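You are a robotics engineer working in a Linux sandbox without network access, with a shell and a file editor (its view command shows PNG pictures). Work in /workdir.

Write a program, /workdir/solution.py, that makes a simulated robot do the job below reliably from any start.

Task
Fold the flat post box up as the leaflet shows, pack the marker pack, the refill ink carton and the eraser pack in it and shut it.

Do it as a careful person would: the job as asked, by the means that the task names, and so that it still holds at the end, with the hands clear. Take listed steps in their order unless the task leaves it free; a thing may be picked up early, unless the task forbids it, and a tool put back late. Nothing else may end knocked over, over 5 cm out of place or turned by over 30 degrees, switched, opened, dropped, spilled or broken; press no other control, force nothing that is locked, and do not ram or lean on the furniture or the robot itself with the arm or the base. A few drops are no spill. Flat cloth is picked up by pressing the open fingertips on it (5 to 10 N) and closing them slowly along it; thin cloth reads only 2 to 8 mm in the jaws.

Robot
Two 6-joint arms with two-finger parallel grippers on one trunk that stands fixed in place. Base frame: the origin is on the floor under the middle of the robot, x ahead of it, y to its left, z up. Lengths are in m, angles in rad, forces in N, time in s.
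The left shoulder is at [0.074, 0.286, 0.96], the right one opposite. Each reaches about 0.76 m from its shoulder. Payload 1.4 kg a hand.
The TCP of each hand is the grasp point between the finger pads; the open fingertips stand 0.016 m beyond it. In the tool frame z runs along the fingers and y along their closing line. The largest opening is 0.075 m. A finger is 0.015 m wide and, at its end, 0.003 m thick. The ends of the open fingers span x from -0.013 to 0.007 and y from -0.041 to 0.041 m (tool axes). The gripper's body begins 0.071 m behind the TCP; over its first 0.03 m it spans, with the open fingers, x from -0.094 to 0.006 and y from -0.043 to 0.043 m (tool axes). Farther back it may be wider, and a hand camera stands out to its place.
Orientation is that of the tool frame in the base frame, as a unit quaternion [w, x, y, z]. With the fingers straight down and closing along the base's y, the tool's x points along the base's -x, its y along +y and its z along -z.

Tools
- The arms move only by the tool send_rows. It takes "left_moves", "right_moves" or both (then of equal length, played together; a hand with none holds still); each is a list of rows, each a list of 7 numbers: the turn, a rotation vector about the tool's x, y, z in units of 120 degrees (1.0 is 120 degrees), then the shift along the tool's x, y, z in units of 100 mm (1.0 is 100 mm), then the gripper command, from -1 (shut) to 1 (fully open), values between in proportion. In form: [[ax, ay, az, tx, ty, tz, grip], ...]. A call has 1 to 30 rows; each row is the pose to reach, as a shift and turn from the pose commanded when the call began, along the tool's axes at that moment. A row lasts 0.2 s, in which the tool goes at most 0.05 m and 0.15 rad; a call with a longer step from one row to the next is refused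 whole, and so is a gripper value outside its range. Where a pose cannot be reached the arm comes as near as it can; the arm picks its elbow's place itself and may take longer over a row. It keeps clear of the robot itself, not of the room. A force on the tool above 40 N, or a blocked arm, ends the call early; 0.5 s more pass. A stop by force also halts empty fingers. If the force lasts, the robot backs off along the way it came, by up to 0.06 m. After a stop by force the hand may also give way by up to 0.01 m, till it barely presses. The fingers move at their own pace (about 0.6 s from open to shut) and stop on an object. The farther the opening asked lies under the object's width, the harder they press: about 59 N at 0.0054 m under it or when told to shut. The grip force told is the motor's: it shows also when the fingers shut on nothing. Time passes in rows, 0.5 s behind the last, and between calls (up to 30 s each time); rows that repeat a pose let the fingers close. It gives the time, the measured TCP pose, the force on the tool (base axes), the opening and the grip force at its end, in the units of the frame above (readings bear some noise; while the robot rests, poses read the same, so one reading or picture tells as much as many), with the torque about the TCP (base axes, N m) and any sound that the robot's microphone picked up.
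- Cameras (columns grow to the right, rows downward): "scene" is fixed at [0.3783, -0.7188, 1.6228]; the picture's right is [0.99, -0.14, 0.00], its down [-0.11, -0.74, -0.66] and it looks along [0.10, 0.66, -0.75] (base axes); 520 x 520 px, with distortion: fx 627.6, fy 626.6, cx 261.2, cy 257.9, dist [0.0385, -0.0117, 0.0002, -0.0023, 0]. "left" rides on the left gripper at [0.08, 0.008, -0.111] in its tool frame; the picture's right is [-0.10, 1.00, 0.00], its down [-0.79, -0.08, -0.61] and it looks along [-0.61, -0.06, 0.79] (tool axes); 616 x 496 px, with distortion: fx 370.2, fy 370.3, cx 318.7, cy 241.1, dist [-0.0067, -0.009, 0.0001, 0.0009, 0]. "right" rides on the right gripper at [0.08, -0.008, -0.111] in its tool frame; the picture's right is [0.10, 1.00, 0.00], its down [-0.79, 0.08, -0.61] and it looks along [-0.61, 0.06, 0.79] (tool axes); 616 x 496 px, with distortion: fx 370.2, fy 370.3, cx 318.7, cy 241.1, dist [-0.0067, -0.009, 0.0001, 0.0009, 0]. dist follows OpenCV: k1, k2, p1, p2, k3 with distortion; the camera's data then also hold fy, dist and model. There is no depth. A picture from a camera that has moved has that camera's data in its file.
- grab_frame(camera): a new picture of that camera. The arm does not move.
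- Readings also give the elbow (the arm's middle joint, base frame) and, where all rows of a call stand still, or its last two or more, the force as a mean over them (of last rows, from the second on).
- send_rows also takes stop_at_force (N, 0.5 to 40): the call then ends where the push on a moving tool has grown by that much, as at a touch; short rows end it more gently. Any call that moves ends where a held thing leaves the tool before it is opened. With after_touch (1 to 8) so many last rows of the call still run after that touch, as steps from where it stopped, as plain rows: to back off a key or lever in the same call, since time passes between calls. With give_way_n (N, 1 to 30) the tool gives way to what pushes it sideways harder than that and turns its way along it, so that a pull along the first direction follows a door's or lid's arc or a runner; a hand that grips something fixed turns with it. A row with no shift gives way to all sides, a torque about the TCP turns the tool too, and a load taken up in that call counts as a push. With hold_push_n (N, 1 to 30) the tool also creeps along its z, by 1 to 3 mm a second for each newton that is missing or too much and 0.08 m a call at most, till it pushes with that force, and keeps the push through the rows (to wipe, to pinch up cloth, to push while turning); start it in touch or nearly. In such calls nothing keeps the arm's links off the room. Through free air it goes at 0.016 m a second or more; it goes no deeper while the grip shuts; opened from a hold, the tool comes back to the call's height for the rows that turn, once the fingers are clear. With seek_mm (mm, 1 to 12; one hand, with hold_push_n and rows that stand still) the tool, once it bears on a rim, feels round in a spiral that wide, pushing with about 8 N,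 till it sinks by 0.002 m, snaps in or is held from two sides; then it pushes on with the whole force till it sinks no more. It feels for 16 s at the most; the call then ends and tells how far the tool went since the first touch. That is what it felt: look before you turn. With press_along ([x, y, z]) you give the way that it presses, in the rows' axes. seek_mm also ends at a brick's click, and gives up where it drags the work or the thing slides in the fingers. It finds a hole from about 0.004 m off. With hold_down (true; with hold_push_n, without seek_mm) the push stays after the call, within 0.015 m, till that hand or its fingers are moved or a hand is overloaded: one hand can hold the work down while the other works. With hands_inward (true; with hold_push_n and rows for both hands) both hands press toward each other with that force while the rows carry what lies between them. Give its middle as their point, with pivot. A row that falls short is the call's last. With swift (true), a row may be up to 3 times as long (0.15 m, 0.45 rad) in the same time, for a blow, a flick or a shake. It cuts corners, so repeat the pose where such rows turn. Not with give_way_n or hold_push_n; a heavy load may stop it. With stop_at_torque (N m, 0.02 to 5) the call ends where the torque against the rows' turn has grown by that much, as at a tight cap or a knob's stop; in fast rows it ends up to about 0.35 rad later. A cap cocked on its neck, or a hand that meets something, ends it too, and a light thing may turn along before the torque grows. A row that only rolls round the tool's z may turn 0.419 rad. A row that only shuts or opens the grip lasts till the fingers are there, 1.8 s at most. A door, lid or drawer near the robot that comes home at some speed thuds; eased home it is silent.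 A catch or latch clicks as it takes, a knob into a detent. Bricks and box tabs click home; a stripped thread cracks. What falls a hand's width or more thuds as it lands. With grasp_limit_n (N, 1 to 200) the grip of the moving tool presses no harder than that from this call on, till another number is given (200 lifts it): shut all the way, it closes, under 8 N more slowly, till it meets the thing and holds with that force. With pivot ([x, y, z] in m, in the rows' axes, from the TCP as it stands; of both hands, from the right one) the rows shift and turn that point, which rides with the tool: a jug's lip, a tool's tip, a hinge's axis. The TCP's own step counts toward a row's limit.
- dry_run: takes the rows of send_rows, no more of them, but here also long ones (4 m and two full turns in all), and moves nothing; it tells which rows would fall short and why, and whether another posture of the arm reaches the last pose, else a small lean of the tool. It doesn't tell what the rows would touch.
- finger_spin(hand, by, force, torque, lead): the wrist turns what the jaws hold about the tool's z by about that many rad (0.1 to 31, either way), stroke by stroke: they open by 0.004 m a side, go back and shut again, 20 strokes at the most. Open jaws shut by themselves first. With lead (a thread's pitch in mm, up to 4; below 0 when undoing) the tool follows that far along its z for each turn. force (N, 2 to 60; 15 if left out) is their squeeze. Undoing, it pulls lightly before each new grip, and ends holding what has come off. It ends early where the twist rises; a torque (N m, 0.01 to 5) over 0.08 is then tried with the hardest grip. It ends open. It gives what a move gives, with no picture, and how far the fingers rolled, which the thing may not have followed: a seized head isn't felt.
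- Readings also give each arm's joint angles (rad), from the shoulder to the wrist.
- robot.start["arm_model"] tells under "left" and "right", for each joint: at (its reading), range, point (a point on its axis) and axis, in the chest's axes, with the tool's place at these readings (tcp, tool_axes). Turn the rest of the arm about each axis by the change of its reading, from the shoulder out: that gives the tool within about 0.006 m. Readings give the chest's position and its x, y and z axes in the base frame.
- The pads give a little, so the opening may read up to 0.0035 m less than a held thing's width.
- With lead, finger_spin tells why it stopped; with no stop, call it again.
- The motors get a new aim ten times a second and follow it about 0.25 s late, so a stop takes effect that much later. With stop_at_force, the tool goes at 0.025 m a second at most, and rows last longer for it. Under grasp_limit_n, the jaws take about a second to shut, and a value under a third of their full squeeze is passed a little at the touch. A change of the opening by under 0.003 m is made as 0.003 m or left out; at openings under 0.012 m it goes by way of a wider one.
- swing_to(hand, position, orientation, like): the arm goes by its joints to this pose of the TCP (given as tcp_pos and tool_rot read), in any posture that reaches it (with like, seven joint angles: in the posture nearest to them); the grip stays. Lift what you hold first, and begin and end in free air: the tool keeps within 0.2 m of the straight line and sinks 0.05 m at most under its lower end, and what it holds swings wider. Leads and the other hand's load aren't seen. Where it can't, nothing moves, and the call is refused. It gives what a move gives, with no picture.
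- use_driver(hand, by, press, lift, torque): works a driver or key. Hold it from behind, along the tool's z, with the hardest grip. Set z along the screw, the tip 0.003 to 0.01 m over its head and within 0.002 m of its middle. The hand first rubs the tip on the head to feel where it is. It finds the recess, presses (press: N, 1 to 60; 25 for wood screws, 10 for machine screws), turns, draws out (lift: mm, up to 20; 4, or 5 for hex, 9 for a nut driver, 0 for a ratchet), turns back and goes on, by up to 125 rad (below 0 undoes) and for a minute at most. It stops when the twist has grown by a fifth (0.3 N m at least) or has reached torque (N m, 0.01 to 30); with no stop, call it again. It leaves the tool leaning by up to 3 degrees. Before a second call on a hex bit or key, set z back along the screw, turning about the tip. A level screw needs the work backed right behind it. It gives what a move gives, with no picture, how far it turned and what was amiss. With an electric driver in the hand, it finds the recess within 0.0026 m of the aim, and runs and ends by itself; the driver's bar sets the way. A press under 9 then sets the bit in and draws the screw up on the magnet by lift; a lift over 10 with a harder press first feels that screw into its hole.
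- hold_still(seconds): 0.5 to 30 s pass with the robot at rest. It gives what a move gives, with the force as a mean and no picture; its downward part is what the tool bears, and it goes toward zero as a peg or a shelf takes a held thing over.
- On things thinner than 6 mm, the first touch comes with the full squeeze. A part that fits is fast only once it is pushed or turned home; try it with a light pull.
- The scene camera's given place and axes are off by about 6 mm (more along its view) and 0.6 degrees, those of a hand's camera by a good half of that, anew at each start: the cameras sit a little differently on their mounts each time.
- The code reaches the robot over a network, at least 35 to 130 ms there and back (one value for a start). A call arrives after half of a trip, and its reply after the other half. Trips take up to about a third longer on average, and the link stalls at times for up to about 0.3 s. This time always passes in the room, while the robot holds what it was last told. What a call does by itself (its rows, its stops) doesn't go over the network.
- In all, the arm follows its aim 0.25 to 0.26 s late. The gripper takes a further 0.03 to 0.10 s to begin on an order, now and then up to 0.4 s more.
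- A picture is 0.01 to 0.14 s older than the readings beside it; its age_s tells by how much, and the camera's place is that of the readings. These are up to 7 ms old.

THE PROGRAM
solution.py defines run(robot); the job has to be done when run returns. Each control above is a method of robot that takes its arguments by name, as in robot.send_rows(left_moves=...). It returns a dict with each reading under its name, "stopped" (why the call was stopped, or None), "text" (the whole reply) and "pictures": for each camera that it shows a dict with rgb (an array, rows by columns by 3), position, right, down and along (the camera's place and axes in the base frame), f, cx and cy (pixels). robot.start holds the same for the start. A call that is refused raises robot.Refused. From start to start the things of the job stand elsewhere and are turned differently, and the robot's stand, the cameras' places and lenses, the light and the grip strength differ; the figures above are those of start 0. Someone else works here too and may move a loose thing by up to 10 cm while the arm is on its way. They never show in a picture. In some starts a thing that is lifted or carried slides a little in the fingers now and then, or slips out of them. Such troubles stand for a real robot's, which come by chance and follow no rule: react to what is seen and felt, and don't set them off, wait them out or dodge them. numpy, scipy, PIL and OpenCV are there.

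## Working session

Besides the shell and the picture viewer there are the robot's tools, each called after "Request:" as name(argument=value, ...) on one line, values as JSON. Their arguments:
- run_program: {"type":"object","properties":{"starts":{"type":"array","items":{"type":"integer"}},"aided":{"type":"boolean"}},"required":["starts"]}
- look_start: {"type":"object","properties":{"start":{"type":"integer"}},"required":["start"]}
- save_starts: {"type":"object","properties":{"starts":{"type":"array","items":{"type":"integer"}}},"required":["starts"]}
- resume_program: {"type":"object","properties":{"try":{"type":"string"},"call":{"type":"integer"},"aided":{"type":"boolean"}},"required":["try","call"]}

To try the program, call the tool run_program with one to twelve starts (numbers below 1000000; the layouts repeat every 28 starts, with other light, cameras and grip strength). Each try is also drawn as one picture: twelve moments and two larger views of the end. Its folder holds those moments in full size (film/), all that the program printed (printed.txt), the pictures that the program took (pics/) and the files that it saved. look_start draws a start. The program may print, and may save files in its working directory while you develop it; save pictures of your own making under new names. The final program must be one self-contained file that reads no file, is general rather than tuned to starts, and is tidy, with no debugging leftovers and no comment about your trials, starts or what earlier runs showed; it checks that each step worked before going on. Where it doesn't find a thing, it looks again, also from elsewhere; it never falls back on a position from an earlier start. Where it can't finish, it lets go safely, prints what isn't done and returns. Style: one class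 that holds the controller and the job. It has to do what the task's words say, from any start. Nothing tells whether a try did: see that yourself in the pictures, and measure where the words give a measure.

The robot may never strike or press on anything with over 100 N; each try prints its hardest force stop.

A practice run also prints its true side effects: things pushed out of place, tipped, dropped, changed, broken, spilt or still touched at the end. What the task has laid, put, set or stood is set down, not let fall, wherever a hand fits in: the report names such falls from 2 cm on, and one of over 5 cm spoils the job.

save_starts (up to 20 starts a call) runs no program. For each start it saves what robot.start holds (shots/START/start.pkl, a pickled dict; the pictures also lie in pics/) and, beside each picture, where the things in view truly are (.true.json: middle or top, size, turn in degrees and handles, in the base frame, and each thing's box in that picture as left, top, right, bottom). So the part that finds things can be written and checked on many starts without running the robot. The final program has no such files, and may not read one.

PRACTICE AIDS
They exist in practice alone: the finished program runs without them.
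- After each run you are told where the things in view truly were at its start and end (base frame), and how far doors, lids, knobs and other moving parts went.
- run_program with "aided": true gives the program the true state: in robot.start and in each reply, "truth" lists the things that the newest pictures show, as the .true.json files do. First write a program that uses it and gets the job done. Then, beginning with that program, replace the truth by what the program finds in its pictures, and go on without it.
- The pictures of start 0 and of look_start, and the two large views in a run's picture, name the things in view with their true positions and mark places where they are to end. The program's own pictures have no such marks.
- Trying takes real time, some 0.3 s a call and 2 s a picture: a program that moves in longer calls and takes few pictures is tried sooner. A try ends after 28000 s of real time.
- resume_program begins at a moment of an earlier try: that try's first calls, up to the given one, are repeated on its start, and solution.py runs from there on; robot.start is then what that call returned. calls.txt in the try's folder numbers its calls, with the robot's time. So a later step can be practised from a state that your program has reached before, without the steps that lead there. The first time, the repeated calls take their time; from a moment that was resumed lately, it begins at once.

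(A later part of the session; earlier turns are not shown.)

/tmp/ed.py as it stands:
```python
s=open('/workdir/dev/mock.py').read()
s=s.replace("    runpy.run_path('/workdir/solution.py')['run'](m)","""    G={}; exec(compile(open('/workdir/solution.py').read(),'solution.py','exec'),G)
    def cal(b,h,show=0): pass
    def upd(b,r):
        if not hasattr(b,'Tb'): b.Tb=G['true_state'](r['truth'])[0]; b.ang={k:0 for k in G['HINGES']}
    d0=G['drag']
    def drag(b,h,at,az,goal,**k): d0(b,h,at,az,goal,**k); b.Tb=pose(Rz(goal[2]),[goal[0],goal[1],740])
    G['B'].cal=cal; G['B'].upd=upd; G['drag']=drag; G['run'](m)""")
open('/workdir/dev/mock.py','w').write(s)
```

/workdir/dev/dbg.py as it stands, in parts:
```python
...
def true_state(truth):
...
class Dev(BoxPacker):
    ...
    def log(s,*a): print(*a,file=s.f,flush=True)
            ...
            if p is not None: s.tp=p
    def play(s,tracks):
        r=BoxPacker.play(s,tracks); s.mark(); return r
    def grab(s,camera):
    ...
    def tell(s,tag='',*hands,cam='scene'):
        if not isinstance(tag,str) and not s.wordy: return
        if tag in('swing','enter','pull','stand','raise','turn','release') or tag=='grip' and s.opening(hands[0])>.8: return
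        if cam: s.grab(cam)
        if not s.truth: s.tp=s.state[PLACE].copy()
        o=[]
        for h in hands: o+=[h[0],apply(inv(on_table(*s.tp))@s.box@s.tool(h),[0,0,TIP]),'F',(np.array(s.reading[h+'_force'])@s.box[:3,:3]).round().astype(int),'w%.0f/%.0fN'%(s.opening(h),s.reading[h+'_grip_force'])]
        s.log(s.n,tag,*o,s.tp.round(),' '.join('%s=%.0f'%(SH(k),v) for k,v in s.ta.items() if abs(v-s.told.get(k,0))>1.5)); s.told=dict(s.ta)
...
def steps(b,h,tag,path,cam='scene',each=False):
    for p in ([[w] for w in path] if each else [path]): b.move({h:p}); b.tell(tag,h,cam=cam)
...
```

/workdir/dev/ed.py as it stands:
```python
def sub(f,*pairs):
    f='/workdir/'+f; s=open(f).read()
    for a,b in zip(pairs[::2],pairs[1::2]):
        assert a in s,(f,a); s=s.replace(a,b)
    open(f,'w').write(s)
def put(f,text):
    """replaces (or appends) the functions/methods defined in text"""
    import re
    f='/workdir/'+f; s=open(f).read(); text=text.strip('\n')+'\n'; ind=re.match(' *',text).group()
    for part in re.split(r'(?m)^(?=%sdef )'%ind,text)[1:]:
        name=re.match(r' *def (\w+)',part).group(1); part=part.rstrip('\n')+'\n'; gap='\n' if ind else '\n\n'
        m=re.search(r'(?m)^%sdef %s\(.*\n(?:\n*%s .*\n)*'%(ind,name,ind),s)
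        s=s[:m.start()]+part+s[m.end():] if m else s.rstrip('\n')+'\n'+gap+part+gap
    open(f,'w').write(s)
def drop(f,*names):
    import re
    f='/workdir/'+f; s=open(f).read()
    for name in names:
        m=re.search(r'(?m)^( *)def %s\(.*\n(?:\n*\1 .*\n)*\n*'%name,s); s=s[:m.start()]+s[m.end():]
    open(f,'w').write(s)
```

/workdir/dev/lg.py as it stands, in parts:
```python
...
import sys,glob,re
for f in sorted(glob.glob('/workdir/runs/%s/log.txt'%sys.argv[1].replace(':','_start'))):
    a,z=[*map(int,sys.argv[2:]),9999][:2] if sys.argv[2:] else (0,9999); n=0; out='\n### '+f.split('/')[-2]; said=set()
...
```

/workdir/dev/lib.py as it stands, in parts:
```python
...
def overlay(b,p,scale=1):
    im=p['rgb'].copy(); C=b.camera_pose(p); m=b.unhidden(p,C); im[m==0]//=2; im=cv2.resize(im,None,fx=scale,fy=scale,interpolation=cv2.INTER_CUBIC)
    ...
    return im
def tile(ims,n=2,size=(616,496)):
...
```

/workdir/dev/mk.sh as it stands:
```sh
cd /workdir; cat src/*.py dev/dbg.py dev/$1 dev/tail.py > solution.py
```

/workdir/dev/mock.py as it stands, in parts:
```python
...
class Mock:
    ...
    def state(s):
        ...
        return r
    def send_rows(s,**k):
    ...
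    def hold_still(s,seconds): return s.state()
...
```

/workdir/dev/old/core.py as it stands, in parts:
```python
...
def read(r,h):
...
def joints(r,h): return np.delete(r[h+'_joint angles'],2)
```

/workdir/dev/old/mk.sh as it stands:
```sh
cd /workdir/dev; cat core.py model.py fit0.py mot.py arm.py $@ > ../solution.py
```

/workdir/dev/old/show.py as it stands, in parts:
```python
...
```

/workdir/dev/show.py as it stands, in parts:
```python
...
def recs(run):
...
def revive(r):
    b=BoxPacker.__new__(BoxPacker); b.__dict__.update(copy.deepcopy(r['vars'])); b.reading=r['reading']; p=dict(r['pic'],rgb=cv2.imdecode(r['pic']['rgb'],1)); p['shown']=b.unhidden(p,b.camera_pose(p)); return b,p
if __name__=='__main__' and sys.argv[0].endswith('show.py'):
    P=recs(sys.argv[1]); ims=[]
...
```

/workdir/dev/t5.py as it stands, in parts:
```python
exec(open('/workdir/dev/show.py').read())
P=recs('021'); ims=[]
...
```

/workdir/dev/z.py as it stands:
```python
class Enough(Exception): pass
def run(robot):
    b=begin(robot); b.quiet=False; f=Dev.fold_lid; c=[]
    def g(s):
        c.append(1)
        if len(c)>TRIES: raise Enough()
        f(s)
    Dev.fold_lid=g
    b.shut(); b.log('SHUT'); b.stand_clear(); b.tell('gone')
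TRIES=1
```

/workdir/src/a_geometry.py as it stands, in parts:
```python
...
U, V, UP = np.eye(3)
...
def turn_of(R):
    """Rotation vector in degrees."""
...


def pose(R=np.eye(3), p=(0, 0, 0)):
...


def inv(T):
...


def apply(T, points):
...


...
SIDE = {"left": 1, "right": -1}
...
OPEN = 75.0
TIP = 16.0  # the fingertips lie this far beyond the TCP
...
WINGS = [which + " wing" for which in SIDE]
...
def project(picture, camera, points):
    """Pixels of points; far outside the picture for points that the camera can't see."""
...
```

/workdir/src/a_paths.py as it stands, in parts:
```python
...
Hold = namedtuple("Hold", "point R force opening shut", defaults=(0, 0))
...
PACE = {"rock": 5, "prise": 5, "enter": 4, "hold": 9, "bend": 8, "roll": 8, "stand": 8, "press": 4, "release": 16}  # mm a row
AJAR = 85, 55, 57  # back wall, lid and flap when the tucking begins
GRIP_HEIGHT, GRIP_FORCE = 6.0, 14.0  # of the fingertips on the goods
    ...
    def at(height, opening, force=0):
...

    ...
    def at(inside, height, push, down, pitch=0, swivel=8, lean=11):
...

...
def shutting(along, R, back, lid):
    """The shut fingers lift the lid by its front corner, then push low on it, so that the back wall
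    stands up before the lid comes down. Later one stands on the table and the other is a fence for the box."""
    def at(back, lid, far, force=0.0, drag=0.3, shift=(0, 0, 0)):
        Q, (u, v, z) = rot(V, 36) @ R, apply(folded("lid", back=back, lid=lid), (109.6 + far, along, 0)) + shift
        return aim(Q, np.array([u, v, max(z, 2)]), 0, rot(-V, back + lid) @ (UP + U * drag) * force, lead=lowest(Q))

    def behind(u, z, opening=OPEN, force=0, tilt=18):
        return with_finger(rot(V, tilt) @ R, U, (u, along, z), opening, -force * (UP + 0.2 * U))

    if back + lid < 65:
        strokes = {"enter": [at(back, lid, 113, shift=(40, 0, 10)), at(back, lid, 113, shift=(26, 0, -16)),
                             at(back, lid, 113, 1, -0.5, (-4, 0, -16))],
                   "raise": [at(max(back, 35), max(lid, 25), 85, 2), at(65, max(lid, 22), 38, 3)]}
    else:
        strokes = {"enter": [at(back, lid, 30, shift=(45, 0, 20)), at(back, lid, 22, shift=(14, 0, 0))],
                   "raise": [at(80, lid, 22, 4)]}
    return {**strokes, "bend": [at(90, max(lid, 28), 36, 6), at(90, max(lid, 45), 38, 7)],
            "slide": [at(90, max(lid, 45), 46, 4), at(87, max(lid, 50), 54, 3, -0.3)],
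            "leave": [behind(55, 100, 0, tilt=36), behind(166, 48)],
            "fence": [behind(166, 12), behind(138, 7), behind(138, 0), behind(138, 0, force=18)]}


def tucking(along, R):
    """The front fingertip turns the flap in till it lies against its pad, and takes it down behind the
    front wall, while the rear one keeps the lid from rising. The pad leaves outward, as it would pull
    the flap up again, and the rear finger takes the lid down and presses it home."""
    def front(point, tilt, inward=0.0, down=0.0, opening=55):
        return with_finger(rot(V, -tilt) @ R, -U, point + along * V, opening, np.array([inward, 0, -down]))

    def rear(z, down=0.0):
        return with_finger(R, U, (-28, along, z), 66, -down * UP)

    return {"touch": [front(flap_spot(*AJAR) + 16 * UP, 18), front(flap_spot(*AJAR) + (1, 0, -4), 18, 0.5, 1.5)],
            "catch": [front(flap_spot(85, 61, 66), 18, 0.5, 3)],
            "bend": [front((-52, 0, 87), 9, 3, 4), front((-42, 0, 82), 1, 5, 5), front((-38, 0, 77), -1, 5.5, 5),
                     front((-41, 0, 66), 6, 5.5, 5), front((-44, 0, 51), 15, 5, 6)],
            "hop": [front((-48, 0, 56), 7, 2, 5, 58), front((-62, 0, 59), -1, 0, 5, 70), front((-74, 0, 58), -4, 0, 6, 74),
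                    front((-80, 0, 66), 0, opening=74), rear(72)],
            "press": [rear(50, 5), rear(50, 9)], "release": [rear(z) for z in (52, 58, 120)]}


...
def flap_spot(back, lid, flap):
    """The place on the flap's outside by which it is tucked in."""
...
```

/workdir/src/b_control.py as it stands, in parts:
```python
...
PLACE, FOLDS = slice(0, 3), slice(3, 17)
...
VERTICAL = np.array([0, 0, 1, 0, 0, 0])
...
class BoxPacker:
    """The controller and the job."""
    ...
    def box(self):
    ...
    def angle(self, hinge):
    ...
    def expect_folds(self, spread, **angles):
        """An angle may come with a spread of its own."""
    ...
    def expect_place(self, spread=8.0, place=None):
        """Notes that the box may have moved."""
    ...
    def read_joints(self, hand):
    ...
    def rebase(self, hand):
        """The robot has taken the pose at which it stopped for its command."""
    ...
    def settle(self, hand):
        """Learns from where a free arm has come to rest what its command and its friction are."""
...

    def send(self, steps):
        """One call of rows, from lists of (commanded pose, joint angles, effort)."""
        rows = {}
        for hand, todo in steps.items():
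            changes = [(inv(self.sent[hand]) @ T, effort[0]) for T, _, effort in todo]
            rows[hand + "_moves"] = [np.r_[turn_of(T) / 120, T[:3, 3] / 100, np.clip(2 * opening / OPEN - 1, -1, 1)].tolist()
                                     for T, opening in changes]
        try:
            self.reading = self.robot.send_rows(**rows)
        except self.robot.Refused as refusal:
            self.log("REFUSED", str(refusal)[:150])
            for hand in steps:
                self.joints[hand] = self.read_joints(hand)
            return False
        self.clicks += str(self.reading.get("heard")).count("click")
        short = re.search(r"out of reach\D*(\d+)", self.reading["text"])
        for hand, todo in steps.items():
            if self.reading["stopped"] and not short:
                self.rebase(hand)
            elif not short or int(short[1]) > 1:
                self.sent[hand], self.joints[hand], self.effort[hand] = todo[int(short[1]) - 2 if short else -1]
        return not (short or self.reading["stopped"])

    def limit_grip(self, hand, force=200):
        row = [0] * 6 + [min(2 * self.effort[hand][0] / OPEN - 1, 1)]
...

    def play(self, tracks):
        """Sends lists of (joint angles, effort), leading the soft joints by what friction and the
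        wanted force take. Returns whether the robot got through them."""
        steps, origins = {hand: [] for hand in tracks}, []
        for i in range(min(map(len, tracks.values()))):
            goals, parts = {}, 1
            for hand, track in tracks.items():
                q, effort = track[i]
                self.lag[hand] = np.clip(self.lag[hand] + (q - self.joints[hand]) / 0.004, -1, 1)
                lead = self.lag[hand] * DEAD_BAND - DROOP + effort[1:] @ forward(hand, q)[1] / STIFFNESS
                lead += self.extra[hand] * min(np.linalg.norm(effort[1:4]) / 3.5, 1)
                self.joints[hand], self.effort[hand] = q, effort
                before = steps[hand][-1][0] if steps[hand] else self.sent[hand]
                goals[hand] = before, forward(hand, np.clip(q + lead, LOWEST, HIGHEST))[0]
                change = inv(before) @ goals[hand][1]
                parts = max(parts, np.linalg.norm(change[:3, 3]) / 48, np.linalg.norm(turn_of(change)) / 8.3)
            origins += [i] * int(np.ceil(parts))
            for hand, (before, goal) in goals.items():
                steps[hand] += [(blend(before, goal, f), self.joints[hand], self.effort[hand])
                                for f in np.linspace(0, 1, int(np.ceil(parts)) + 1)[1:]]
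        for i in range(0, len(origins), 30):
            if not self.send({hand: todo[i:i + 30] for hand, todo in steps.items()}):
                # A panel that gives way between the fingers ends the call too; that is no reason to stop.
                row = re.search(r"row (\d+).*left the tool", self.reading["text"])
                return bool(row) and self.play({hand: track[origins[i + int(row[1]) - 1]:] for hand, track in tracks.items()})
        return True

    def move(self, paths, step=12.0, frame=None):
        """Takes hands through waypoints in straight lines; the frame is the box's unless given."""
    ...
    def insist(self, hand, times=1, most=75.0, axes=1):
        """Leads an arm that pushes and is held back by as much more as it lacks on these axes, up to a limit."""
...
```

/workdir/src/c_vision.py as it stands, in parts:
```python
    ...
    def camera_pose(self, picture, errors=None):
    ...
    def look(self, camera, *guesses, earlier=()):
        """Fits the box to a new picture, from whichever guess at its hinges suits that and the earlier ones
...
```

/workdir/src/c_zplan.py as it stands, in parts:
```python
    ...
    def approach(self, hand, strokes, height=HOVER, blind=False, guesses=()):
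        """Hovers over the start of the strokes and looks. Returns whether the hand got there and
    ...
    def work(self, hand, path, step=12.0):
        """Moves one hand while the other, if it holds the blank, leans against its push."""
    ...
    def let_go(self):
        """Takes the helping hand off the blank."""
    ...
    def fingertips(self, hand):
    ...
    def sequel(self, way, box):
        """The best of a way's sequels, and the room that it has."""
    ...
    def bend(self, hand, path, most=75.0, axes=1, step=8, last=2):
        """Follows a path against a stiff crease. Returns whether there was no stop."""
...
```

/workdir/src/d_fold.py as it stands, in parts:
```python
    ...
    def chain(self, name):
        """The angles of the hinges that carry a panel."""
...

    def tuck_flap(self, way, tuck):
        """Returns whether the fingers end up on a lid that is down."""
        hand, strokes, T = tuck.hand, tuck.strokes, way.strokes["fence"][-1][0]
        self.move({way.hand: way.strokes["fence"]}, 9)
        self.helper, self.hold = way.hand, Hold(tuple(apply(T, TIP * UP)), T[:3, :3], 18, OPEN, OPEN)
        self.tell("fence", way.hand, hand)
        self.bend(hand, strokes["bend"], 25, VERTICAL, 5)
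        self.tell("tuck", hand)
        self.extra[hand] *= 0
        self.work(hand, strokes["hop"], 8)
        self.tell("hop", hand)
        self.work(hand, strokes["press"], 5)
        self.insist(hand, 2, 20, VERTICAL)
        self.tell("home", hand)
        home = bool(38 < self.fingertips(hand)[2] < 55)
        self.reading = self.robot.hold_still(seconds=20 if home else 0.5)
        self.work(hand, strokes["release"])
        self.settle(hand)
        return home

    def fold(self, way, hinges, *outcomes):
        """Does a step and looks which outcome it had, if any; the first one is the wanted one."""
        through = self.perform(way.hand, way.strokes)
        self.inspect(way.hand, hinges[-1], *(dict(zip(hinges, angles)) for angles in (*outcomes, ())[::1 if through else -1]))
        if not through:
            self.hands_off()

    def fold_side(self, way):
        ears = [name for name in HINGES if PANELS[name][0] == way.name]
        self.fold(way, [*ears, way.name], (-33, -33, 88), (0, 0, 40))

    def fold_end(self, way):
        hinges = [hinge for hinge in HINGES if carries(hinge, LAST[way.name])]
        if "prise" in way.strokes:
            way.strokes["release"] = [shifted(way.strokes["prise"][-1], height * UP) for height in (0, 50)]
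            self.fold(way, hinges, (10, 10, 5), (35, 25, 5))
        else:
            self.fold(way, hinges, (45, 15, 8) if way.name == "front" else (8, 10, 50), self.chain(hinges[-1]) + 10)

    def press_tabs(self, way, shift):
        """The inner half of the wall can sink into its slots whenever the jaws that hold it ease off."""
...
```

```bash
cd /workdir && cat > /tmp/e.py <<'E'
exec(open('/workdir/dev/ed.py').read())
sub('src/a_paths.py','AJAR = 85, 55, 57','AJAR = 87, 57, 57',
 '"slide": [at(90, max(lid, 45), 46, 4), at(87, max(lid, 50), 54, 3, -0.3)]','"slide": [at(90, max(lid, 50), 46, 5), at(86, max(lid, 60), 60, 3, -0.3)]',
 'flap_spot(85, 61, 66)','flap_spot(85, 65, 68)')
put('src/b_control.py','''
    def send(self, steps):
        """One call of rows, from lists of (commanded pose, joint angles, effort)."""
        rows = {}
        for hand, todo in steps.items():
            changes = [(inv(self.sent[hand]) @ T, effort[0]) for T, _, effort in todo]
            rows[hand + "_moves"] = [np.r_[turn_of(T) / 120, T[:3, 3] / 100, np.clip(2 * opening / OPEN - 1, -1, 1)].tolist()
                                     for T, opening in changes]
        try:
            self.reading = self.robot.send_rows(**rows)
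        except self.robot.Refused as refusal:
            self.log("REFUSED", str(refusal)[:150])
            for hand in steps:
                self.joints[hand] = self.read_joints(hand)
            return False
        self.clicks += str(self.reading.get("heard")).count("click")
        short = re.search(r"out of reach\\D*(\\d+)", self.reading["text"])
        for hand in SIDE:
            if self.reading["stopped"] and not short:
                self.rebase(hand)
            elif hand in steps and (not short or int(short[1]) > 1):
                self.sent[hand], self.joints[hand], self.effort[hand] = steps[hand][int(short[1]) - 2 if short else -1]
        return not (short or self.reading["stopped"])
''')
E
python /tmp/e.py; grep -h "stopped in row" runs/09[5-9]*/log.txt | sed -E 's/^ *## [0-9]+ //; s/row [0-9]+/row N/g; s/left hand|right hand/H/g' | cut -c1-170 | sort | uniq -c | sort -rn | head -20
python - <<'E'
import pickle
exec(open('/workdir/dev/show.py').read().split("if __name__")[0])
P=recs('099_start17'); print(P[546]['reading']['text']); print(repr(P[546]['reading']['stopped']))
E
```

```text
     16 ['stopped in row N (H): the force on the tool passed its limit at 40 N (the readings are from after the']
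     12 ['stopped in row N (H): the held thing left the tool; the commanded pose is now the measured one']
      6 ['stopped in row N (H): the arm was blocked; the commanded pose is now the measured one']
      4 ['stopped in row N (H): the arm was blocked (hand on something outside); the commanded pose is now the ']
      3 ['stopped in row N (H): the arm was blocked (hand on something outside); the commanded pose is now the']
      1 ['the left upper arm leant on something, up to 25 N', 'stopped in row N (H): the force on the tool passed its limit at 43 N (the readings are from after the']
      1 ['H out of reach, approached as far as the arm can: row N (row N: the arm would meet the other arm; s', 'stopped in row N (H): the arm was blocked (hand on something outs
time: 1300.8
left_tcp_pos: [0.375, 0.3498, 0.8583]
left_tool_rot: [-0.023, 0.121, 0.983, -0.136]
left_force: [0.3, -0.5, 0.3]
left_ft_torque: [0.01, -0.1, -0.01]
left_gripper_width: 0.0554
left_grip_force: 0.1
left_joint angles: [-0.22, 0.545, 0.0, 1.653, 1.082, 1.328, -0.482]
left_elbow: [0.2128, 0.334, 1.186]
right_tcp_pos: [0.3499, 0.229, 0.7838]
right_tool_rot: [-0.197, 0.976, -0.096, 0.017]
right_force: [-0.3, -0.8, 0.3]
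right_ft_torque: [0.01, -0.08, -0.01]
right_gripper_width: 0.0745
right_grip_force: 0.0
right_joint angles: [1.11, 1.127, 0.0, 0.955, 0.675, 1.464, -1.815]
right_elbow: [0.1752, -0.0679, 1.0728]
right joints allow a turn about the tool's z of: [0.698, -0.175]
chest position: [-0.0001, -0.0001, 0.9601]
chest axes: [[1.0, 0.0, 0.0], [0.0, 1.0, 0.0], [0.0, 0.0, 1.0]]
stops so far: 2
stopped in row 16 (right hand): the arm was blocked (hand on something outside); the commanded pose is now the measured one
'stopped in row 16 (right hand): the arm was blocked (hand on something outside); the commanded pose is now the measured one'
```

```bash
cd /workdir && cat > /tmp/e.py <<'E'
exec(open('/workdir/dev/ed.py').read())
sub('src/b_control.py','def play(self, tracks):','def play(self, tracks, tries=4):',
'''                # A panel that gives way between the fingers ends the call too; that is no reason to stop.
                row = re.search(r"row (\\d+).*left the tool", self.reading["text"])
                return bool(row) and self.play({hand: track[origins[i + int(row[1]) - 1]:] for hand, track in tracks.items()})
''','''                # Neither a panel that gives way between the fingers nor a holding hand that is blocked is a reason to stop.
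                row = re.search(rf"row (\\d+) (.*left the tool|.{self.helper} hand.*blocked)", self.reading["text"])
                return bool(row and tries) and self.play(
                    {hand: track[origins[i + int(row[1]) - 1]:] for hand, track in tracks.items()}, tries - 1)
''')
sub('dev/dbg.py','def play(s,tracks):\n        r=BoxPacker.play(s,tracks)','def play(s,*a):\n        r=BoxPacker.play(s,*a)')
put('src/d_fold.py','''
    def tuck_flap(self, way, tuck):
        """Returns whether the fingers end up on a lid that is down."""
        hand, strokes, T = tuck.hand, tuck.strokes, way.strokes["fence"][-1][0]
        self.helper, self.hold = way.hand, Hold(tuple(apply(T, TIP * UP)), T[:3, :3], 18, OPEN, OPEN)
        self.move({way.hand: way.strokes["fence"]}, 9)
        self.tell("fence", way.hand, hand)
        home = self.bend(hand, strokes["bend"], 25, VERTICAL, 5) and self.fingertips(hand)[2] < 65
        self.tell("tuck", hand)
        self.extra[hand] *= 0
        if home:
            self.work(hand, strokes["hop"], 8)
            self.tell("hop", hand)
            self.work(hand, strokes["press"], 5)
            self.insist(hand, 2, 20, VERTICAL)
            self.tell("home", hand)
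            home = bool(38 < self.fingertips(hand)[2] < 55)
        self.reading = self.robot.hold_still(seconds=20 if home else 0.5)
        self.work(hand, strokes["release"][0 if home else -1:])
        self.settle(hand)
        return home

    def catch_flap(self, way):
        """The hand that held the box takes the lid over by its flap. Returns the way in which it does."""
        self.tell("slid", way.hand, self.helper)
        self.let_go()
        u, _, z = self.fingertips(way.hand)
        lid = 91 - np.degrees(np.arctan2(z - 53, 65 - u))
        self.expect_place(3)
        self.expect_folds(3, back=88, lid=lid - 15, flap=(self.angle("flap"), 6))  # so that the hand comes from well above
        tuck = self.sequel(way, self.box)[0]
        if not self.approach(tuck.hand, tuck.strokes, guesses=({"lid": (lid, 3)}, {"lid": (lid - 8, 8)})):
            return None
        self.log("formula", round(lid))
        self.move({tuck.hand: tuck.strokes["touch"]}, 6, self.box @ pose(p=flap_spot(*self.chain("flap")) - flap_spot(*AJAR)))
        self.tell("touch", tuck.hand)
        self.move({tuck.hand: tuck.strokes["catch"]}, 4)
        self.tell("catch", tuck.hand)
        return tuck
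''')
E
python /tmp/e.py; sed -i 's/^TRIES=1/TRIES=1/' dev/z.py; cat dev/tail.py; sh dev/mk.sh z.py; for s in 14 16 17 18 19 20; do grep -B8 -m1 '== shut' runs/099_start$s/log.txt | grep -E 'spot|REFIND|carry|way' | tail -4 | cut -c1-80; echo; done
```

```text
_run=run
def run(robot):
    try: _run(robot)
    except Exception as e:
        with open('log.txt','a') as f: print('CRASH',repr(e)[:300],[(t.name,t.lineno) for t in traceback.extract_tb(e.__traceback__)][-5:],file=f)
581 spot marker l [ 9. -3. -0.] in [28. -5. 12.] 1 0
581 spot eraser l [12. -6. -1.] in [-21. -50.  11.] -1 0
581 spot refill l [ 8. -4. -3.] in [-23.  39.  14.] 1 0
way lid left [-0.6 -0.  -0.8] [-55.5 -40. ] [ 0.6 -0.3 -0.7]

443 spot marker l [-7.  1.  0.] in [28.  5. 12.] 1 0
443 spot eraser l [-5.  2.  1.] in [-18. -43.  11.] 1 0
carry to [439.  90. 112.] left 16 0 
way lid left [-0.6 -0.  -0.8] [-55.5   0. ] [ 0.6 -0.3 -0.7]

508 spot marker l [-1. -5. -0.] in [26. -2. 12.] -4 0
508 spot refill l [-2. -5.  0.] in [-23.  36.  14.] -1 0
carry to [ 380.  313. -100.] left 16 13 
way lid right [-0.6 -0.  -0.8] [-55.5 -40. ] [ 0.6  0.3 -0.7]

422 spot refill l [-4. -4. -1.] in [-18.  40.  14.] 0 0
422 spot eraser l [ 1. -5.  4.] in [-16. -43.  11.] 1 0
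422 spot marker l [-4. -4.  0.] in [32. -3. 12.] 3 0
way lid left [-0.6 -0.  -0.8] [-55.5 -40. ] [ 0.6 -0.5 -0.6]

460 spot marker l [-1. -2.  0.] in [30.  5. 12.] 1 0
460 spot refill l [ 0. -3. -0.] in [-17.  41.  14.] 0 0
carry to [414.  88. 104.] left 16 0 
way lid left [-0.6 -0.  -0.8] [-55.5 -40. ] [ 0.6 -0.3 -0.7]

481 spot eraser l [ 0. -8. -4.] in [-23. -37.  11.] 0 0
481 spot marker l [-2. -6. -1.] in [27. -2. 12.] -1 0
481 spot refill l [-2. -6. -1.] in [-21.  36.  14.] -1 0
way lid left [-0.6 -0.  -0.8] [-55.5 -40. ] [ 0.7 -0.  -0.7]
```

Request:
resume_program(try="099_start18", call=422, aided=true)

```text
start 18: the program ran to its end; ended at 965 s after 0 calls; force stops 0; side effects: none; picture: runs/100_start18/film.png
truly, at the start (base frame, m): flat post box middle [0.444, 0.151, 0.741], turned -106.0 degrees; marker pack middle [0.45, -0.158, 0.758], turned 37.0 degrees; flat post box inside top [0.446, 0.151, 0.743], turned -106.0 degrees; refill ink carton middle [0.483, -0.239, 0.76], turned 30.0 degrees; eraser pack middle [0.553, -0.287, 0.757], turned 42.0 degrees; flat post box right front ear middle [0.328, 0.064, 0.741], turned to -0.0 degrees (shut 90.0, open 0.0); flat post box wall top middle [0.335, 0.182, 0.741], turned to -0.0 degrees (shut 90.0, open 0.0); flat post box inner wall middle [0.309, 0.19, 0.741], turned to -0.0 degrees (shut 90.0, open 0.0); flat post box front wall middle [0.361, 0.175, 0.741], turned to -0.0 degrees (shut 90.0, open 0.0); flat post box right side middle [0.412, 0.04, 0.741], turned to 0.0 degrees (shut 90.0, open 0.0); flat post box left front ear middle [0.392, 0.286, 0.741], turned to -0.0 degrees (shut 90.0, open 0.0); flat post box right back ear middle [0.494, 0.017, 0.741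], turned to 0.0 degrees (shut 90.0, open 0.0); flat post box back wall middle [0.526, 0.128, 0.741], turned to -0.0 degrees (shut 90.0, open 0.0); flat post box left side middle [0.476, 0.263, 0.741], turned to 0.0 degrees (shut 90.0, open 0.0); flat post box left back ear middle [0.558, 0.239, 0.741], turned to 0.0 degrees (shut 90.0, open 0.0); flat post box right lid wing middle [0.578, 0.004, 0.741], turned to 0.0 degrees (shut 90.0, open 0.0)
truly, at the end (base frame, m): flat post box middle [0.461, 0.033, 0.741], turned 34.0 degrees; marker pack middle [0.445, 0.061, 0.752], turned 37.0 degrees; flat post box inside top [0.46, 0.035, 0.743], turned 34.0 degrees; refill ink carton middle [0.438, -0.004, 0.754], turned 34.0 degrees; eraser pack middle [0.505, 0.044, 0.751], turned 35.0 degrees; flat post box left back ear middle [0.375, 0.045, 0.765], turned to 90.7 degrees (shut 90.0, open 0.0); flat post box left side middle [0.385, -0.018, 0.766], turned to 90.2 degrees (shut 90.0, open 0.0); flat post box wall top middle [0.494, -0.015, 0.79], turned to 83.5 degrees (shut 90.0, open 0.0); flat post box back wall middle [0.413, 0.104, 0.744], turned to 5.4 degrees (shut 90.0, open 0.0); flat post box right back ear middle [0.481, 0.118, 0.765], turned to 89.3 degrees (shut 90.0, open 0.0); flat post box left lid wing middle [0.297, 0.121, 0.774], turned to 93.9 degrees (shut 90.0, open 0.0); flat post box inner wall middle [0.492, -0.012, 0.767], turned to 95.6 degrees (shut 90.0, open 0.0); flat post box lid middle [0.368, 0.17, 0.757], turned to 5.4 degrees (shut 90.0, open 0.0); flat post box left front ear middle [0.442, -0.05, 0.765], turned to 89.6 degrees (shut 90.0, open 0.0); flat post box front wall middle [0.496, -0.018, 0.766], turned to 89.4 degrees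 (shut 90.0, open 0.0); flat post box right side middle [0.536, 0.085, 0.766], turned to 90.0 degrees (shut 90.0, open 0.0)
truly, parts that move: flat post box right front ear turns from 90 (shut) to 0 (open) degrees: -0 at the start, -27.9 to 162.4 on the way, 89.6 at the end; flat post box wall top turns from 90 (shut) to 0 (open) degrees: -0 at the start, -0.1 to 97.8 on the way, 83.5 at the end; flat post box inner wall turns from 90 (shut) to 0 (open) degrees: -0 at the start, -0.1 to 109.3 on the way, 95.6 at the end; flat post box front wall turns from 90 (shut) to 0 (open) degrees: -0 at the start, -4.5 to 90.7 on the way, 89.4 at the end; flat post box right side turns from 90 (shut) to 0 (open) degrees: 0 at the start, 0 to 146.8 on the way, 90 at the end; flat post box left front ear turns from 90 (shut) to 0 (open) degrees: -0 at the start, -76.3 to 160.5 on the way, 89.6 at the end; flat post box right back ear turns from 90 (shut) to 0 (open) degrees: 0 at the start, -27.9 to 160.6 on the way, 89.3 at the end; flat post box back wall turns from 90 (shut) to 0 (open) degrees: -0 at the start, -3.8 to 57.1 on the way, 5.4 at the end
```

```bash
cd /workdir; d=$(ls -d runs/* | tail -1); echo $d; cut -c1-200 $d/log.txt
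```

```text
runs/100_start18
resumed 099_start18 422
CRASH TypeError('run.<locals>.g() takes 1 positional argument but 2 were given') [('run', 2042), ('run', 2037), ('shut', 1668)]
```

```bash
cd /workdir && sed -i 's/def g(s):/def g(s,*a):/; s/        f(s)$/        f(s,*a)/' dev/z.py && sh dev/mk.sh z.py
```

```text
(no output)
```

Request:
resume_program(try="099_start18", call=422, aided=true)

```text
start 18: the program ran to its end; ended at 1136 s after 56 calls; force stops 0; side effects: none; picture: runs/101_start18/film.png
truly, at the start (base frame, m): flat post box middle [0.444, 0.151, 0.741], turned -106.0 degrees; marker pack middle [0.45, -0.158, 0.758], turned 37.0 degrees; flat post box inside top [0.446, 0.151, 0.743], turned -106.0 degrees; refill ink carton middle [0.483, -0.239, 0.76], turned 30.0 degrees; eraser pack middle [0.553, -0.287, 0.757], turned 42.0 degrees; flat post box right front ear middle [0.328, 0.064, 0.741], turned to -0.0 degrees (shut 90.0, open 0.0); flat post box wall top middle [0.335, 0.182, 0.741], turned to -0.0 degrees (shut 90.0, open 0.0); flat post box inner wall middle [0.309, 0.19, 0.741], turned to -0.0 degrees (shut 90.0, open 0.0); flat post box front wall middle [0.361, 0.175, 0.741], turned to -0.0 degrees (shut 90.0, open 0.0); flat post box right side middle [0.412, 0.04, 0.741], turned to 0.0 degrees (shut 90.0, open 0.0); flat post box left front ear middle [0.392, 0.286, 0.741], turned to -0.0 degrees (shut 90.0, open 0.0); flat post box right back ear middle [0.494, 0.017, 0.741], turned to 0.0 degrees (shut 90.0, open 0.0); flat post box back wall middle [0.526, 0.128, 0.741], turned to -0.0 degrees (shut 90.0, open 0.0); flat post box left side middle [0.476, 0.263, 0.741], turned to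 0.0 degrees (shut 90.0, open 0.0); flat post box left back ear middle [0.558, 0.239, 0.741], turned to 0.0 degrees (shut 90.0, open 0.0); flat post box right lid wing middle [0.578, 0.004, 0.741], turned to 0.0 degrees (shut 90.0, open 0.0)
truly, at the end (base frame, m): goods work board middle [0.499, -0.228, 0.744], turned 35.0 degrees
truly, parts that move: flat post box right front ear turns from 90 (shut) to 0 (open) degrees: -0 at the start, -0 to 90.1 on the way, 89.6 at the end; flat post box wall top turns from 90 (shut) to 0 (open) degrees: -0 at the start, -0 to 83.6 on the way, 83.6 at the end; flat post box inner wall turns from 90 (shut) to 0 (open) degrees: -0 at the start, -0 to 95.6 on the way, 95.5 at the end; flat post box front wall turns from 90 (shut) to 0 (open) degrees: -0 at the start, -0 to 90.5 on the way, 89.4 at the end; flat post box right side turns from 90 (shut) to 0 (open) degrees: 0 at the start, 0 to 90 on the way, 89.9 at the end; flat post box left front ear turns from 90 (shut) to 0 (open) degrees: -0 at the start, -0 to 90 on the way, 89.6 at the end; flat post box right back ear turns from 90 (shut) to 0 (open) degrees: 0 at the start, 0 to 90.2 on the way, 89.4 at the end; flat post box back wall turns from 90 (shut) to 0 (open) degrees: -0 at the start, -0 to 90.6 on the way, 87.6 at the end
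```

```bash
cd /workdir; d=$(ls -d runs/* | tail -1); echo $d; cut -c1-200 $d/log.txt
```

```text
runs/101_start18
resumed 099_start18 422
way lid left [-0.6 -0.  -0.8] [-55.5 -40. ] [ 0.6 -0.5 -0.6]
425 look r 0.83  [-5. -2. -0.] 
429 look l 0.49  [-8. -1. -1.] 
430 == shut
438 half l [36.6  7.7 76.9] F [6 4 4] w0/42N r [-55.8 -40.1  50.9] F [-3  5 17] w8/0N [461.  33. 124.] back=91 lid=46
440 slid l [31.9  8.8 73.1] F [7 0 3] w0/42N r [-57.5 -39.9  50.8] F [-1  5 16] w8/0N [461.  34. 124.] lid=54
443 look r 0.48  [-8. -1. -0.] lid=60(53) flap=44(51)
formula 62
446 touch r [-24.6   0.8 112.9] F [0 0 3] w55/0N [462.  31. 124.] flap=69
448 catch r [-27.1   0.3  97.3] F [-2 -2  4] w55/0N [460.  32. 124.] back=89 lid=65
451 fence l [106.9   7.4  11.3] F [ 3 -2 21] w74/0N r [-27.1   0.8  95.9] F [-1  0  3] w55/0N [460.  32. 124.] 
462 tuck r [-13.8   3.4  56. ] F [-3  1  0] w56/2N [458.  33. 123.] lid=84 flap=110
464 hop r [-42.   -1.6  74. ] F [ 2  6 -2] w66/0N [468.  18. 122.] lid=95 flap=85
468 home r [-42.3   6.8  47.8] F [-1  7  7] w66/0N [468.  18. 122.] 
470 REFIND
474 look s 0.81  [-7.  4. -0.] back=91 lid=84 flap=84? lw=92? rw=90?
476 look l 0.79  [-5.  0. -0.] back=87(88) lid=95(96) flap=84?(84) lw=92?(92) rw=91?(91)
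476 spot marker l FAILED
476 spot refill l FAILED
476 spot eraser l FAILED
SHUT
478 gone [468.  18. 122.] lw=92
```

```bash
cd /workdir && cat > dev/t_ajar.py <<'E'
"""replays the refinds after failed shuts"""
exec(open('/workdir/dev/show.py').read().split("if __name__")[0])
import re
def cases():
    for run in ('099_start17','099_start18','099_start19','099_start14','099_start20'):
        L=open(glob.glob('/workdir/runs/%s/log.txt'%run)[0]).read(); L=L[L.index('== shut'):]; P=recs(run)
        for m in re.finditer(r'REFIND\n(?:  ##.*\n|NO WAY.*\n)*(\d+) look s.*\n(?:  ##.*\n|NO WAY.*\n)*(\d+) look [lr]',L):
            yield run,P[int(m[1])],P[int(m[2])]
def guesses(home):
    return GUESS(home)
if len(sys.argv)>1: exec(open(sys.argv[1]).read())
bad=0
for k,(run,r1,r2) in enumerate(cases()):
    if len(sys.argv)>2 and k%2!=int(sys.argv[2]): continue
    b,p1=revive(r1); _,p2=revive(r2); b.log=lambda *a:None; Q=[p1,p2]; b.grab=lambda c:Q.pop(0)
    tp,ta=true_state(r1['truth']); tp2,ta2=true_state(r2['truth']); ta.update(ta2); tp=tp2 if tp is None else tp
    t=time.time(); G=guesses(True)
    seen=[b.picture] if b.look('scene',*G) else []; m1=b.match; s1=b.chain('flap').round(); b.expect_place(); m=b.look(p2['camera'],*G,earlier=seen)
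    T=np.array([ta.get(h,np.nan) for h in('back','lid','flap')]).round(); e=b.state[PLACE]-tp
    wrong=np.nanmax(np.r_[np.abs(np.cumsum(b.chain('flap'))-np.cumsum(T))/[8,8,15],np.abs(e[:2])/15])>1; bad+=wrong
    print(run[-2:],r1['n'],'%.2f'%m1,s1,'%.2f'%m,b.chain('flap').round(),'true',T,e.round(),'sd',np.sqrt(np.diag(b.doubt))[[7,8,9]].round(),'%.0fs'%(time.time()-t),'WRONG'*int(wrong),flush=True)
print('bad',bad)
E
cat > /tmp/g0.py <<'E'
def GUESS(home):
    outcomes = (88, 96, 84), (87, 76, 80), *product((55, 30, 10), (25, 55), (48,))
    return [dict(zip(("back", "lid", "flap", *WINGS), (*angles, (92, 7), (92, 7)))) for angles in outcomes]
E
cat > /tmp/g1.py <<'E'
def GUESS(home):
    outcomes = ((88,3), (96,3), (84,3)), ((87,3), (76,8), (80,8)), ((50,3),(40,13),(20,30)), (20,(40,13),(50,13))
    return [dict(zip(("back", "lid", "flap", *WINGS), (*angles, (92, 3), (92, 3)))) for angles in outcomes]
E
export OMP_NUM_THREADS=1 OPENBLAS_NUM_THREADS=1; python dev/t_ajar.py /tmp/g0.py > /tmp/o0 2>&1 & python dev/t_ajar.py /tmp/g1.py > /tmp/o1 2>&1; wait; cat /tmp/o0 /tmp/o1
```

```text
Still running in the background as job /tmp/bash_jobs.1000/e130cb288d5e (pid 5601).
```

```bash
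cat /tmp/o0 /tmp/o1; top -bn1 | head -12
```

```text
17 559 0.67 [50. 45. 48.] 0.80 [53. 53. 35.] true [52. 54. 32.] [-0. -6. -1.] sd [1. 1. 0.] 44s 
17 617 0.76 [52. 53. 49.] 0.64 [51. 57. 57.] true [37. 68. 10.] [-1. -6. -0.] sd [1. 6. 0.] 42s WRONG
17 670 0.62 [103.  73.  80.] 0.45 [98. 79. 59.] true [50. 54.  4.] [-26. -43.   1.] sd [1. 1. 0.] 46s WRONG
17 676 0.52 [70. 78. 50.] 0.72 [53. 54. 81.] true [50. 56.  7.] [-0. -8.  0.] sd [1. 1. 0.] 50s WRONG
17 682 0.55 [98. 95. 84.] 0.79 [48. 59. 31.] true [52. 56.  6.] [ 1. -2. -0.] sd [1. 5. 0.] 51s WRONG
17 688 0.73 [52. 54. 26.] 0.75 [49. 59. 22.] true [52. 56.  7.] [ 1. -3. -0.] sd [1. 4. 0.] 50s 
18 478 0.67 [50. 34. 48.] 0.65 [110.  71.  80.] true [ 50.  34. -54.] [-8. -2.  0.] sd [ 1. 13.  0.] 48s WRONG
18 532 0.73 [52. 31. 16.] 0.65 [56. 35. 72.] true [ 50.  53. -56.] [-4.  2.  0.] sd [1. 3. 0.] 48s WRONG
18 585 0.66 [51. 11. 58.] 0.53 [51. 12. 58.] true [ 52.  54. -55.] [-2.  1. -1.] sd [1. 4. 0.] 48s WRONG
18 639 0.65 [51.  2. 29.] 0.65 [51. 57. 31.] true [ 52.  56. -53.] [-5.  0.  0.] sd [1. 1. 0.] 44s WRONG
18 690 0.81 [52. 60. 96.] 0.66 [93. 85. 74.] true [ 52.  55. -54.] [-5. -1. -1.] sd [1. 1. 0.] 45s WRONG
18 743 0.82 [52. 57. 97.] 0.71 [52. 55. 18.] true [ 52.  54. -56.] [-5.  0. -0.] sd [1. 1. 0.] 49s WRONG
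17 559 0.65 [50. 45. 50.] 0.80 [53. 53. 35.] true [52. 54. 32.] [-0. -6. -1.] sd [1. 1. 0.] 16s 
17 617 0.58 [88. 92. 84.] 0.41 [88. 91. 84.] true [37. 68. 10.] [-19. -40.   1.] sd [1. 3. 0.] 21s WRONG
17 670 0.64 [91. 85. 80.] 0.51 [87. 91. 84.] true [50. 54.  4.] [-20. -35.  -1.] sd [1. 3. 0.] 18s WRONG
17 676 0.69 [86. 87. 84.] 0.50 [90. 94. 84.] true [50. 56.  7.] [-12. -24.   1.] sd [1. 3. 0.] 20s WRONG
17 682 0.49 [86. 96. 84.] 0.52 [91. 96. 84.] true [52. 56.  6.] [-23. -26.   3.] sd [1. 3. 0.] 21s WRONG
17 688 0.56 [96. 97. 84.] 0.76 [50. 57. 16.] true [52. 56.  7.] [ 1. -4. -0.] sd [1. 3. 0.] 18s 
18 478 0.69 [ 50.  34. -32.] 0.59 [48. 37. -5.] true [ 50.  34. -54.] [-6. -1. -1.] sd [1. 1. 0.] 17s WRONG
18 532 0.77 [ 52.  43. -23.] 0.69 [ 51.  51. -57.] true [ 50.  53. -56.] [-4.  0.  0.] sd [1. 1. 0.] 16s 
18 585 0.78 [ 52.  55. -53.] 0.69 [ 51.  55. -52.] true [ 52.  54. -55.] [-5.  0. -0.] sd [1. 1. 0.] 15s 
18 639 0.82 [51. 63. 98.] 0.53 [51. 63. 95.] true [ 52.  56. -53.] [-5.  0.  0.] sd [2. 1. 0.] 16s WRONG
18 690 0.80 [52. 61. 96.] 0.66 [ 52.  56. 105.] true [ 52.  55. -54.] [-5. -0. -1.] sd [1. 1. 0.] 17s WRONG
18 743 0.82 [ 51.  58. 102.] 0.66 [51. 57. 98.] true [ 52.  54. -56.] [-5. -0. -0.] sd [1. 1. 0.] 17s WRONG
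19 493 0.64 [88. 63. 80.] 0.00 [86. 65. 80.] true [49. 20. 53.] [-9. 47. -0.] sd [3. 8. 0.] 21s WRONG
19 500 0.59 [88. 77. 80.] 0.00 [85. 60. 80.] true [47. 20. 53.] [-9. 46. -0.] sd [3. 8. 0.] 21s WRONG
19 528 0.48 [89. 97. 84.] 0.60 [86. 88. 84.] true [50. 29. 45.] [-19.  28.   0.] sd [1. 3. 0.] 23s WRONG
19 558 0.51 [85. 46. 85.] 0.72 [49. 30. 39.] true [50. 28. 45.] [-2.  0.  0.] sd [1. 1. 0.] 20s 
Traceback (most recent call last):
  File "/workdir/dev/t_ajar.py", line 19, in <module>
    T=np.array([ta.get(h,np.nan) for h in('back','lid','flap')]).round(); e=b.state[PLACE]-tp
                                                                            ~~~~~~~~~~~~~~^~~
TypeError: unsupported operand type(s) for -: 'float' and 'NoneType'
top - 17:57:55 up  3:37,  0 users,  load average: 1.24, 1.61, 1.06
Tasks: 81 total, 2 running, 79 sleep, 0 d-sleep, 0 stopped, 0 zombie
%Cpu(s): 45.2 us,  7.1 sy,  0.0 ni, 21.4 id,  0.0 wa,  0.0 hi,  2.4 si, 23.8 st 
MiB Mem :   3984.7 total,   2302.6 free,   1257.6 used,    651.5 buff/cache     
MiB Swap:      0.0 total,      0.0 free,      0.0 used.   2727.1 avail Mem 

  PID USER      PR  NI    VIRT    RES    SHR S  %CPU  %MEM     TIME+ COMMAND
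 5606 agent     20   0 1370348 984936  57188 R  98.7  24.1   9:59.53 python3.13
    1 root      10 -10   65368  13204   9952 S   4.9   0.3   0:37.40 process_a+
 5627 agent     20   0    8484   5604   3344 R   4.9   0.1   0:00.01 top
    2 root      20   0       0      0      0 S   0.0   0.0   0:00.00 kthreadd
    3 root      20   0       0      0      0 S   0.0   0.0   0:00.00 pool_work+
```

```bash
cd /workdir && pkill -f t_ajar; cat > /tmp/t.py <<'E'
exec(open('/workdir/dev/show.py').read().split("if __name__")[0])
ims=[]
for run,ns in (('099_start17',(617,619,670,672)),('099_start19',(493,495)),('099_start18',(690,692))):
    P=recs(run)
    for n in ns:
        b,p=revive(P[n]); tp,ta=true_state(P[n]['truth']); print(run,n,(b.state[PLACE]-tp).round(),np.sqrt(np.diag(b.doubt))[:3].round())
        im=overlay(b,p)
        if p['camera']=='scene':
            c=project(p,b.camera_pose(p),b.box[:3,3]).astype(int); im=p['rgb'][max(c[1]-110,0):c[1]+70,max(c[0]-110,0):c[0]+110]
        else: im=p['rgb']
        ims.append(im)
    del P
tile(ims,4,(400,324))
E
python /tmp/t.py
```

```text
Traceback (most recent call last):
  File "/tmp/t.py", line 6, in <module>
    b,p=revive(P[n]); tp,ta=true_state(P[n]['truth']); print(run,n,(b.state[PLACE]-tp).round(),np.sqrt(np.diag(b.doubt))[:3].round())
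                                                                    ~~~~~~~~~~~~~~^~~
TypeError: unsupported operand type(s) for -: 'float' and 'NoneType'
```

View /workdir/v/a.png

```text
The path /workdir/v/a.png does not exist. Please provide a valid path.
```

```bash
cd /workdir && sed -i 's/; print(run,n,(b.state.*$/; print(run,n,tp is not None and (b.state[PLACE]-tp).round())/' /tmp/t.py && python /tmp/t.py
```

```text
099_start17 617 False
099_start17 619 [-1. -7. -0.]
099_start17 670 [-24. -68.   8.]
099_start17 672 [-30. -49.   1.]
099_start19 493 [-6. 70.  3.]
099_start19 495 [-13.  63.   0.]
099_start18 690 [-2. 13.  1.]
099_start18 692 [-6.  1. -1.]
```

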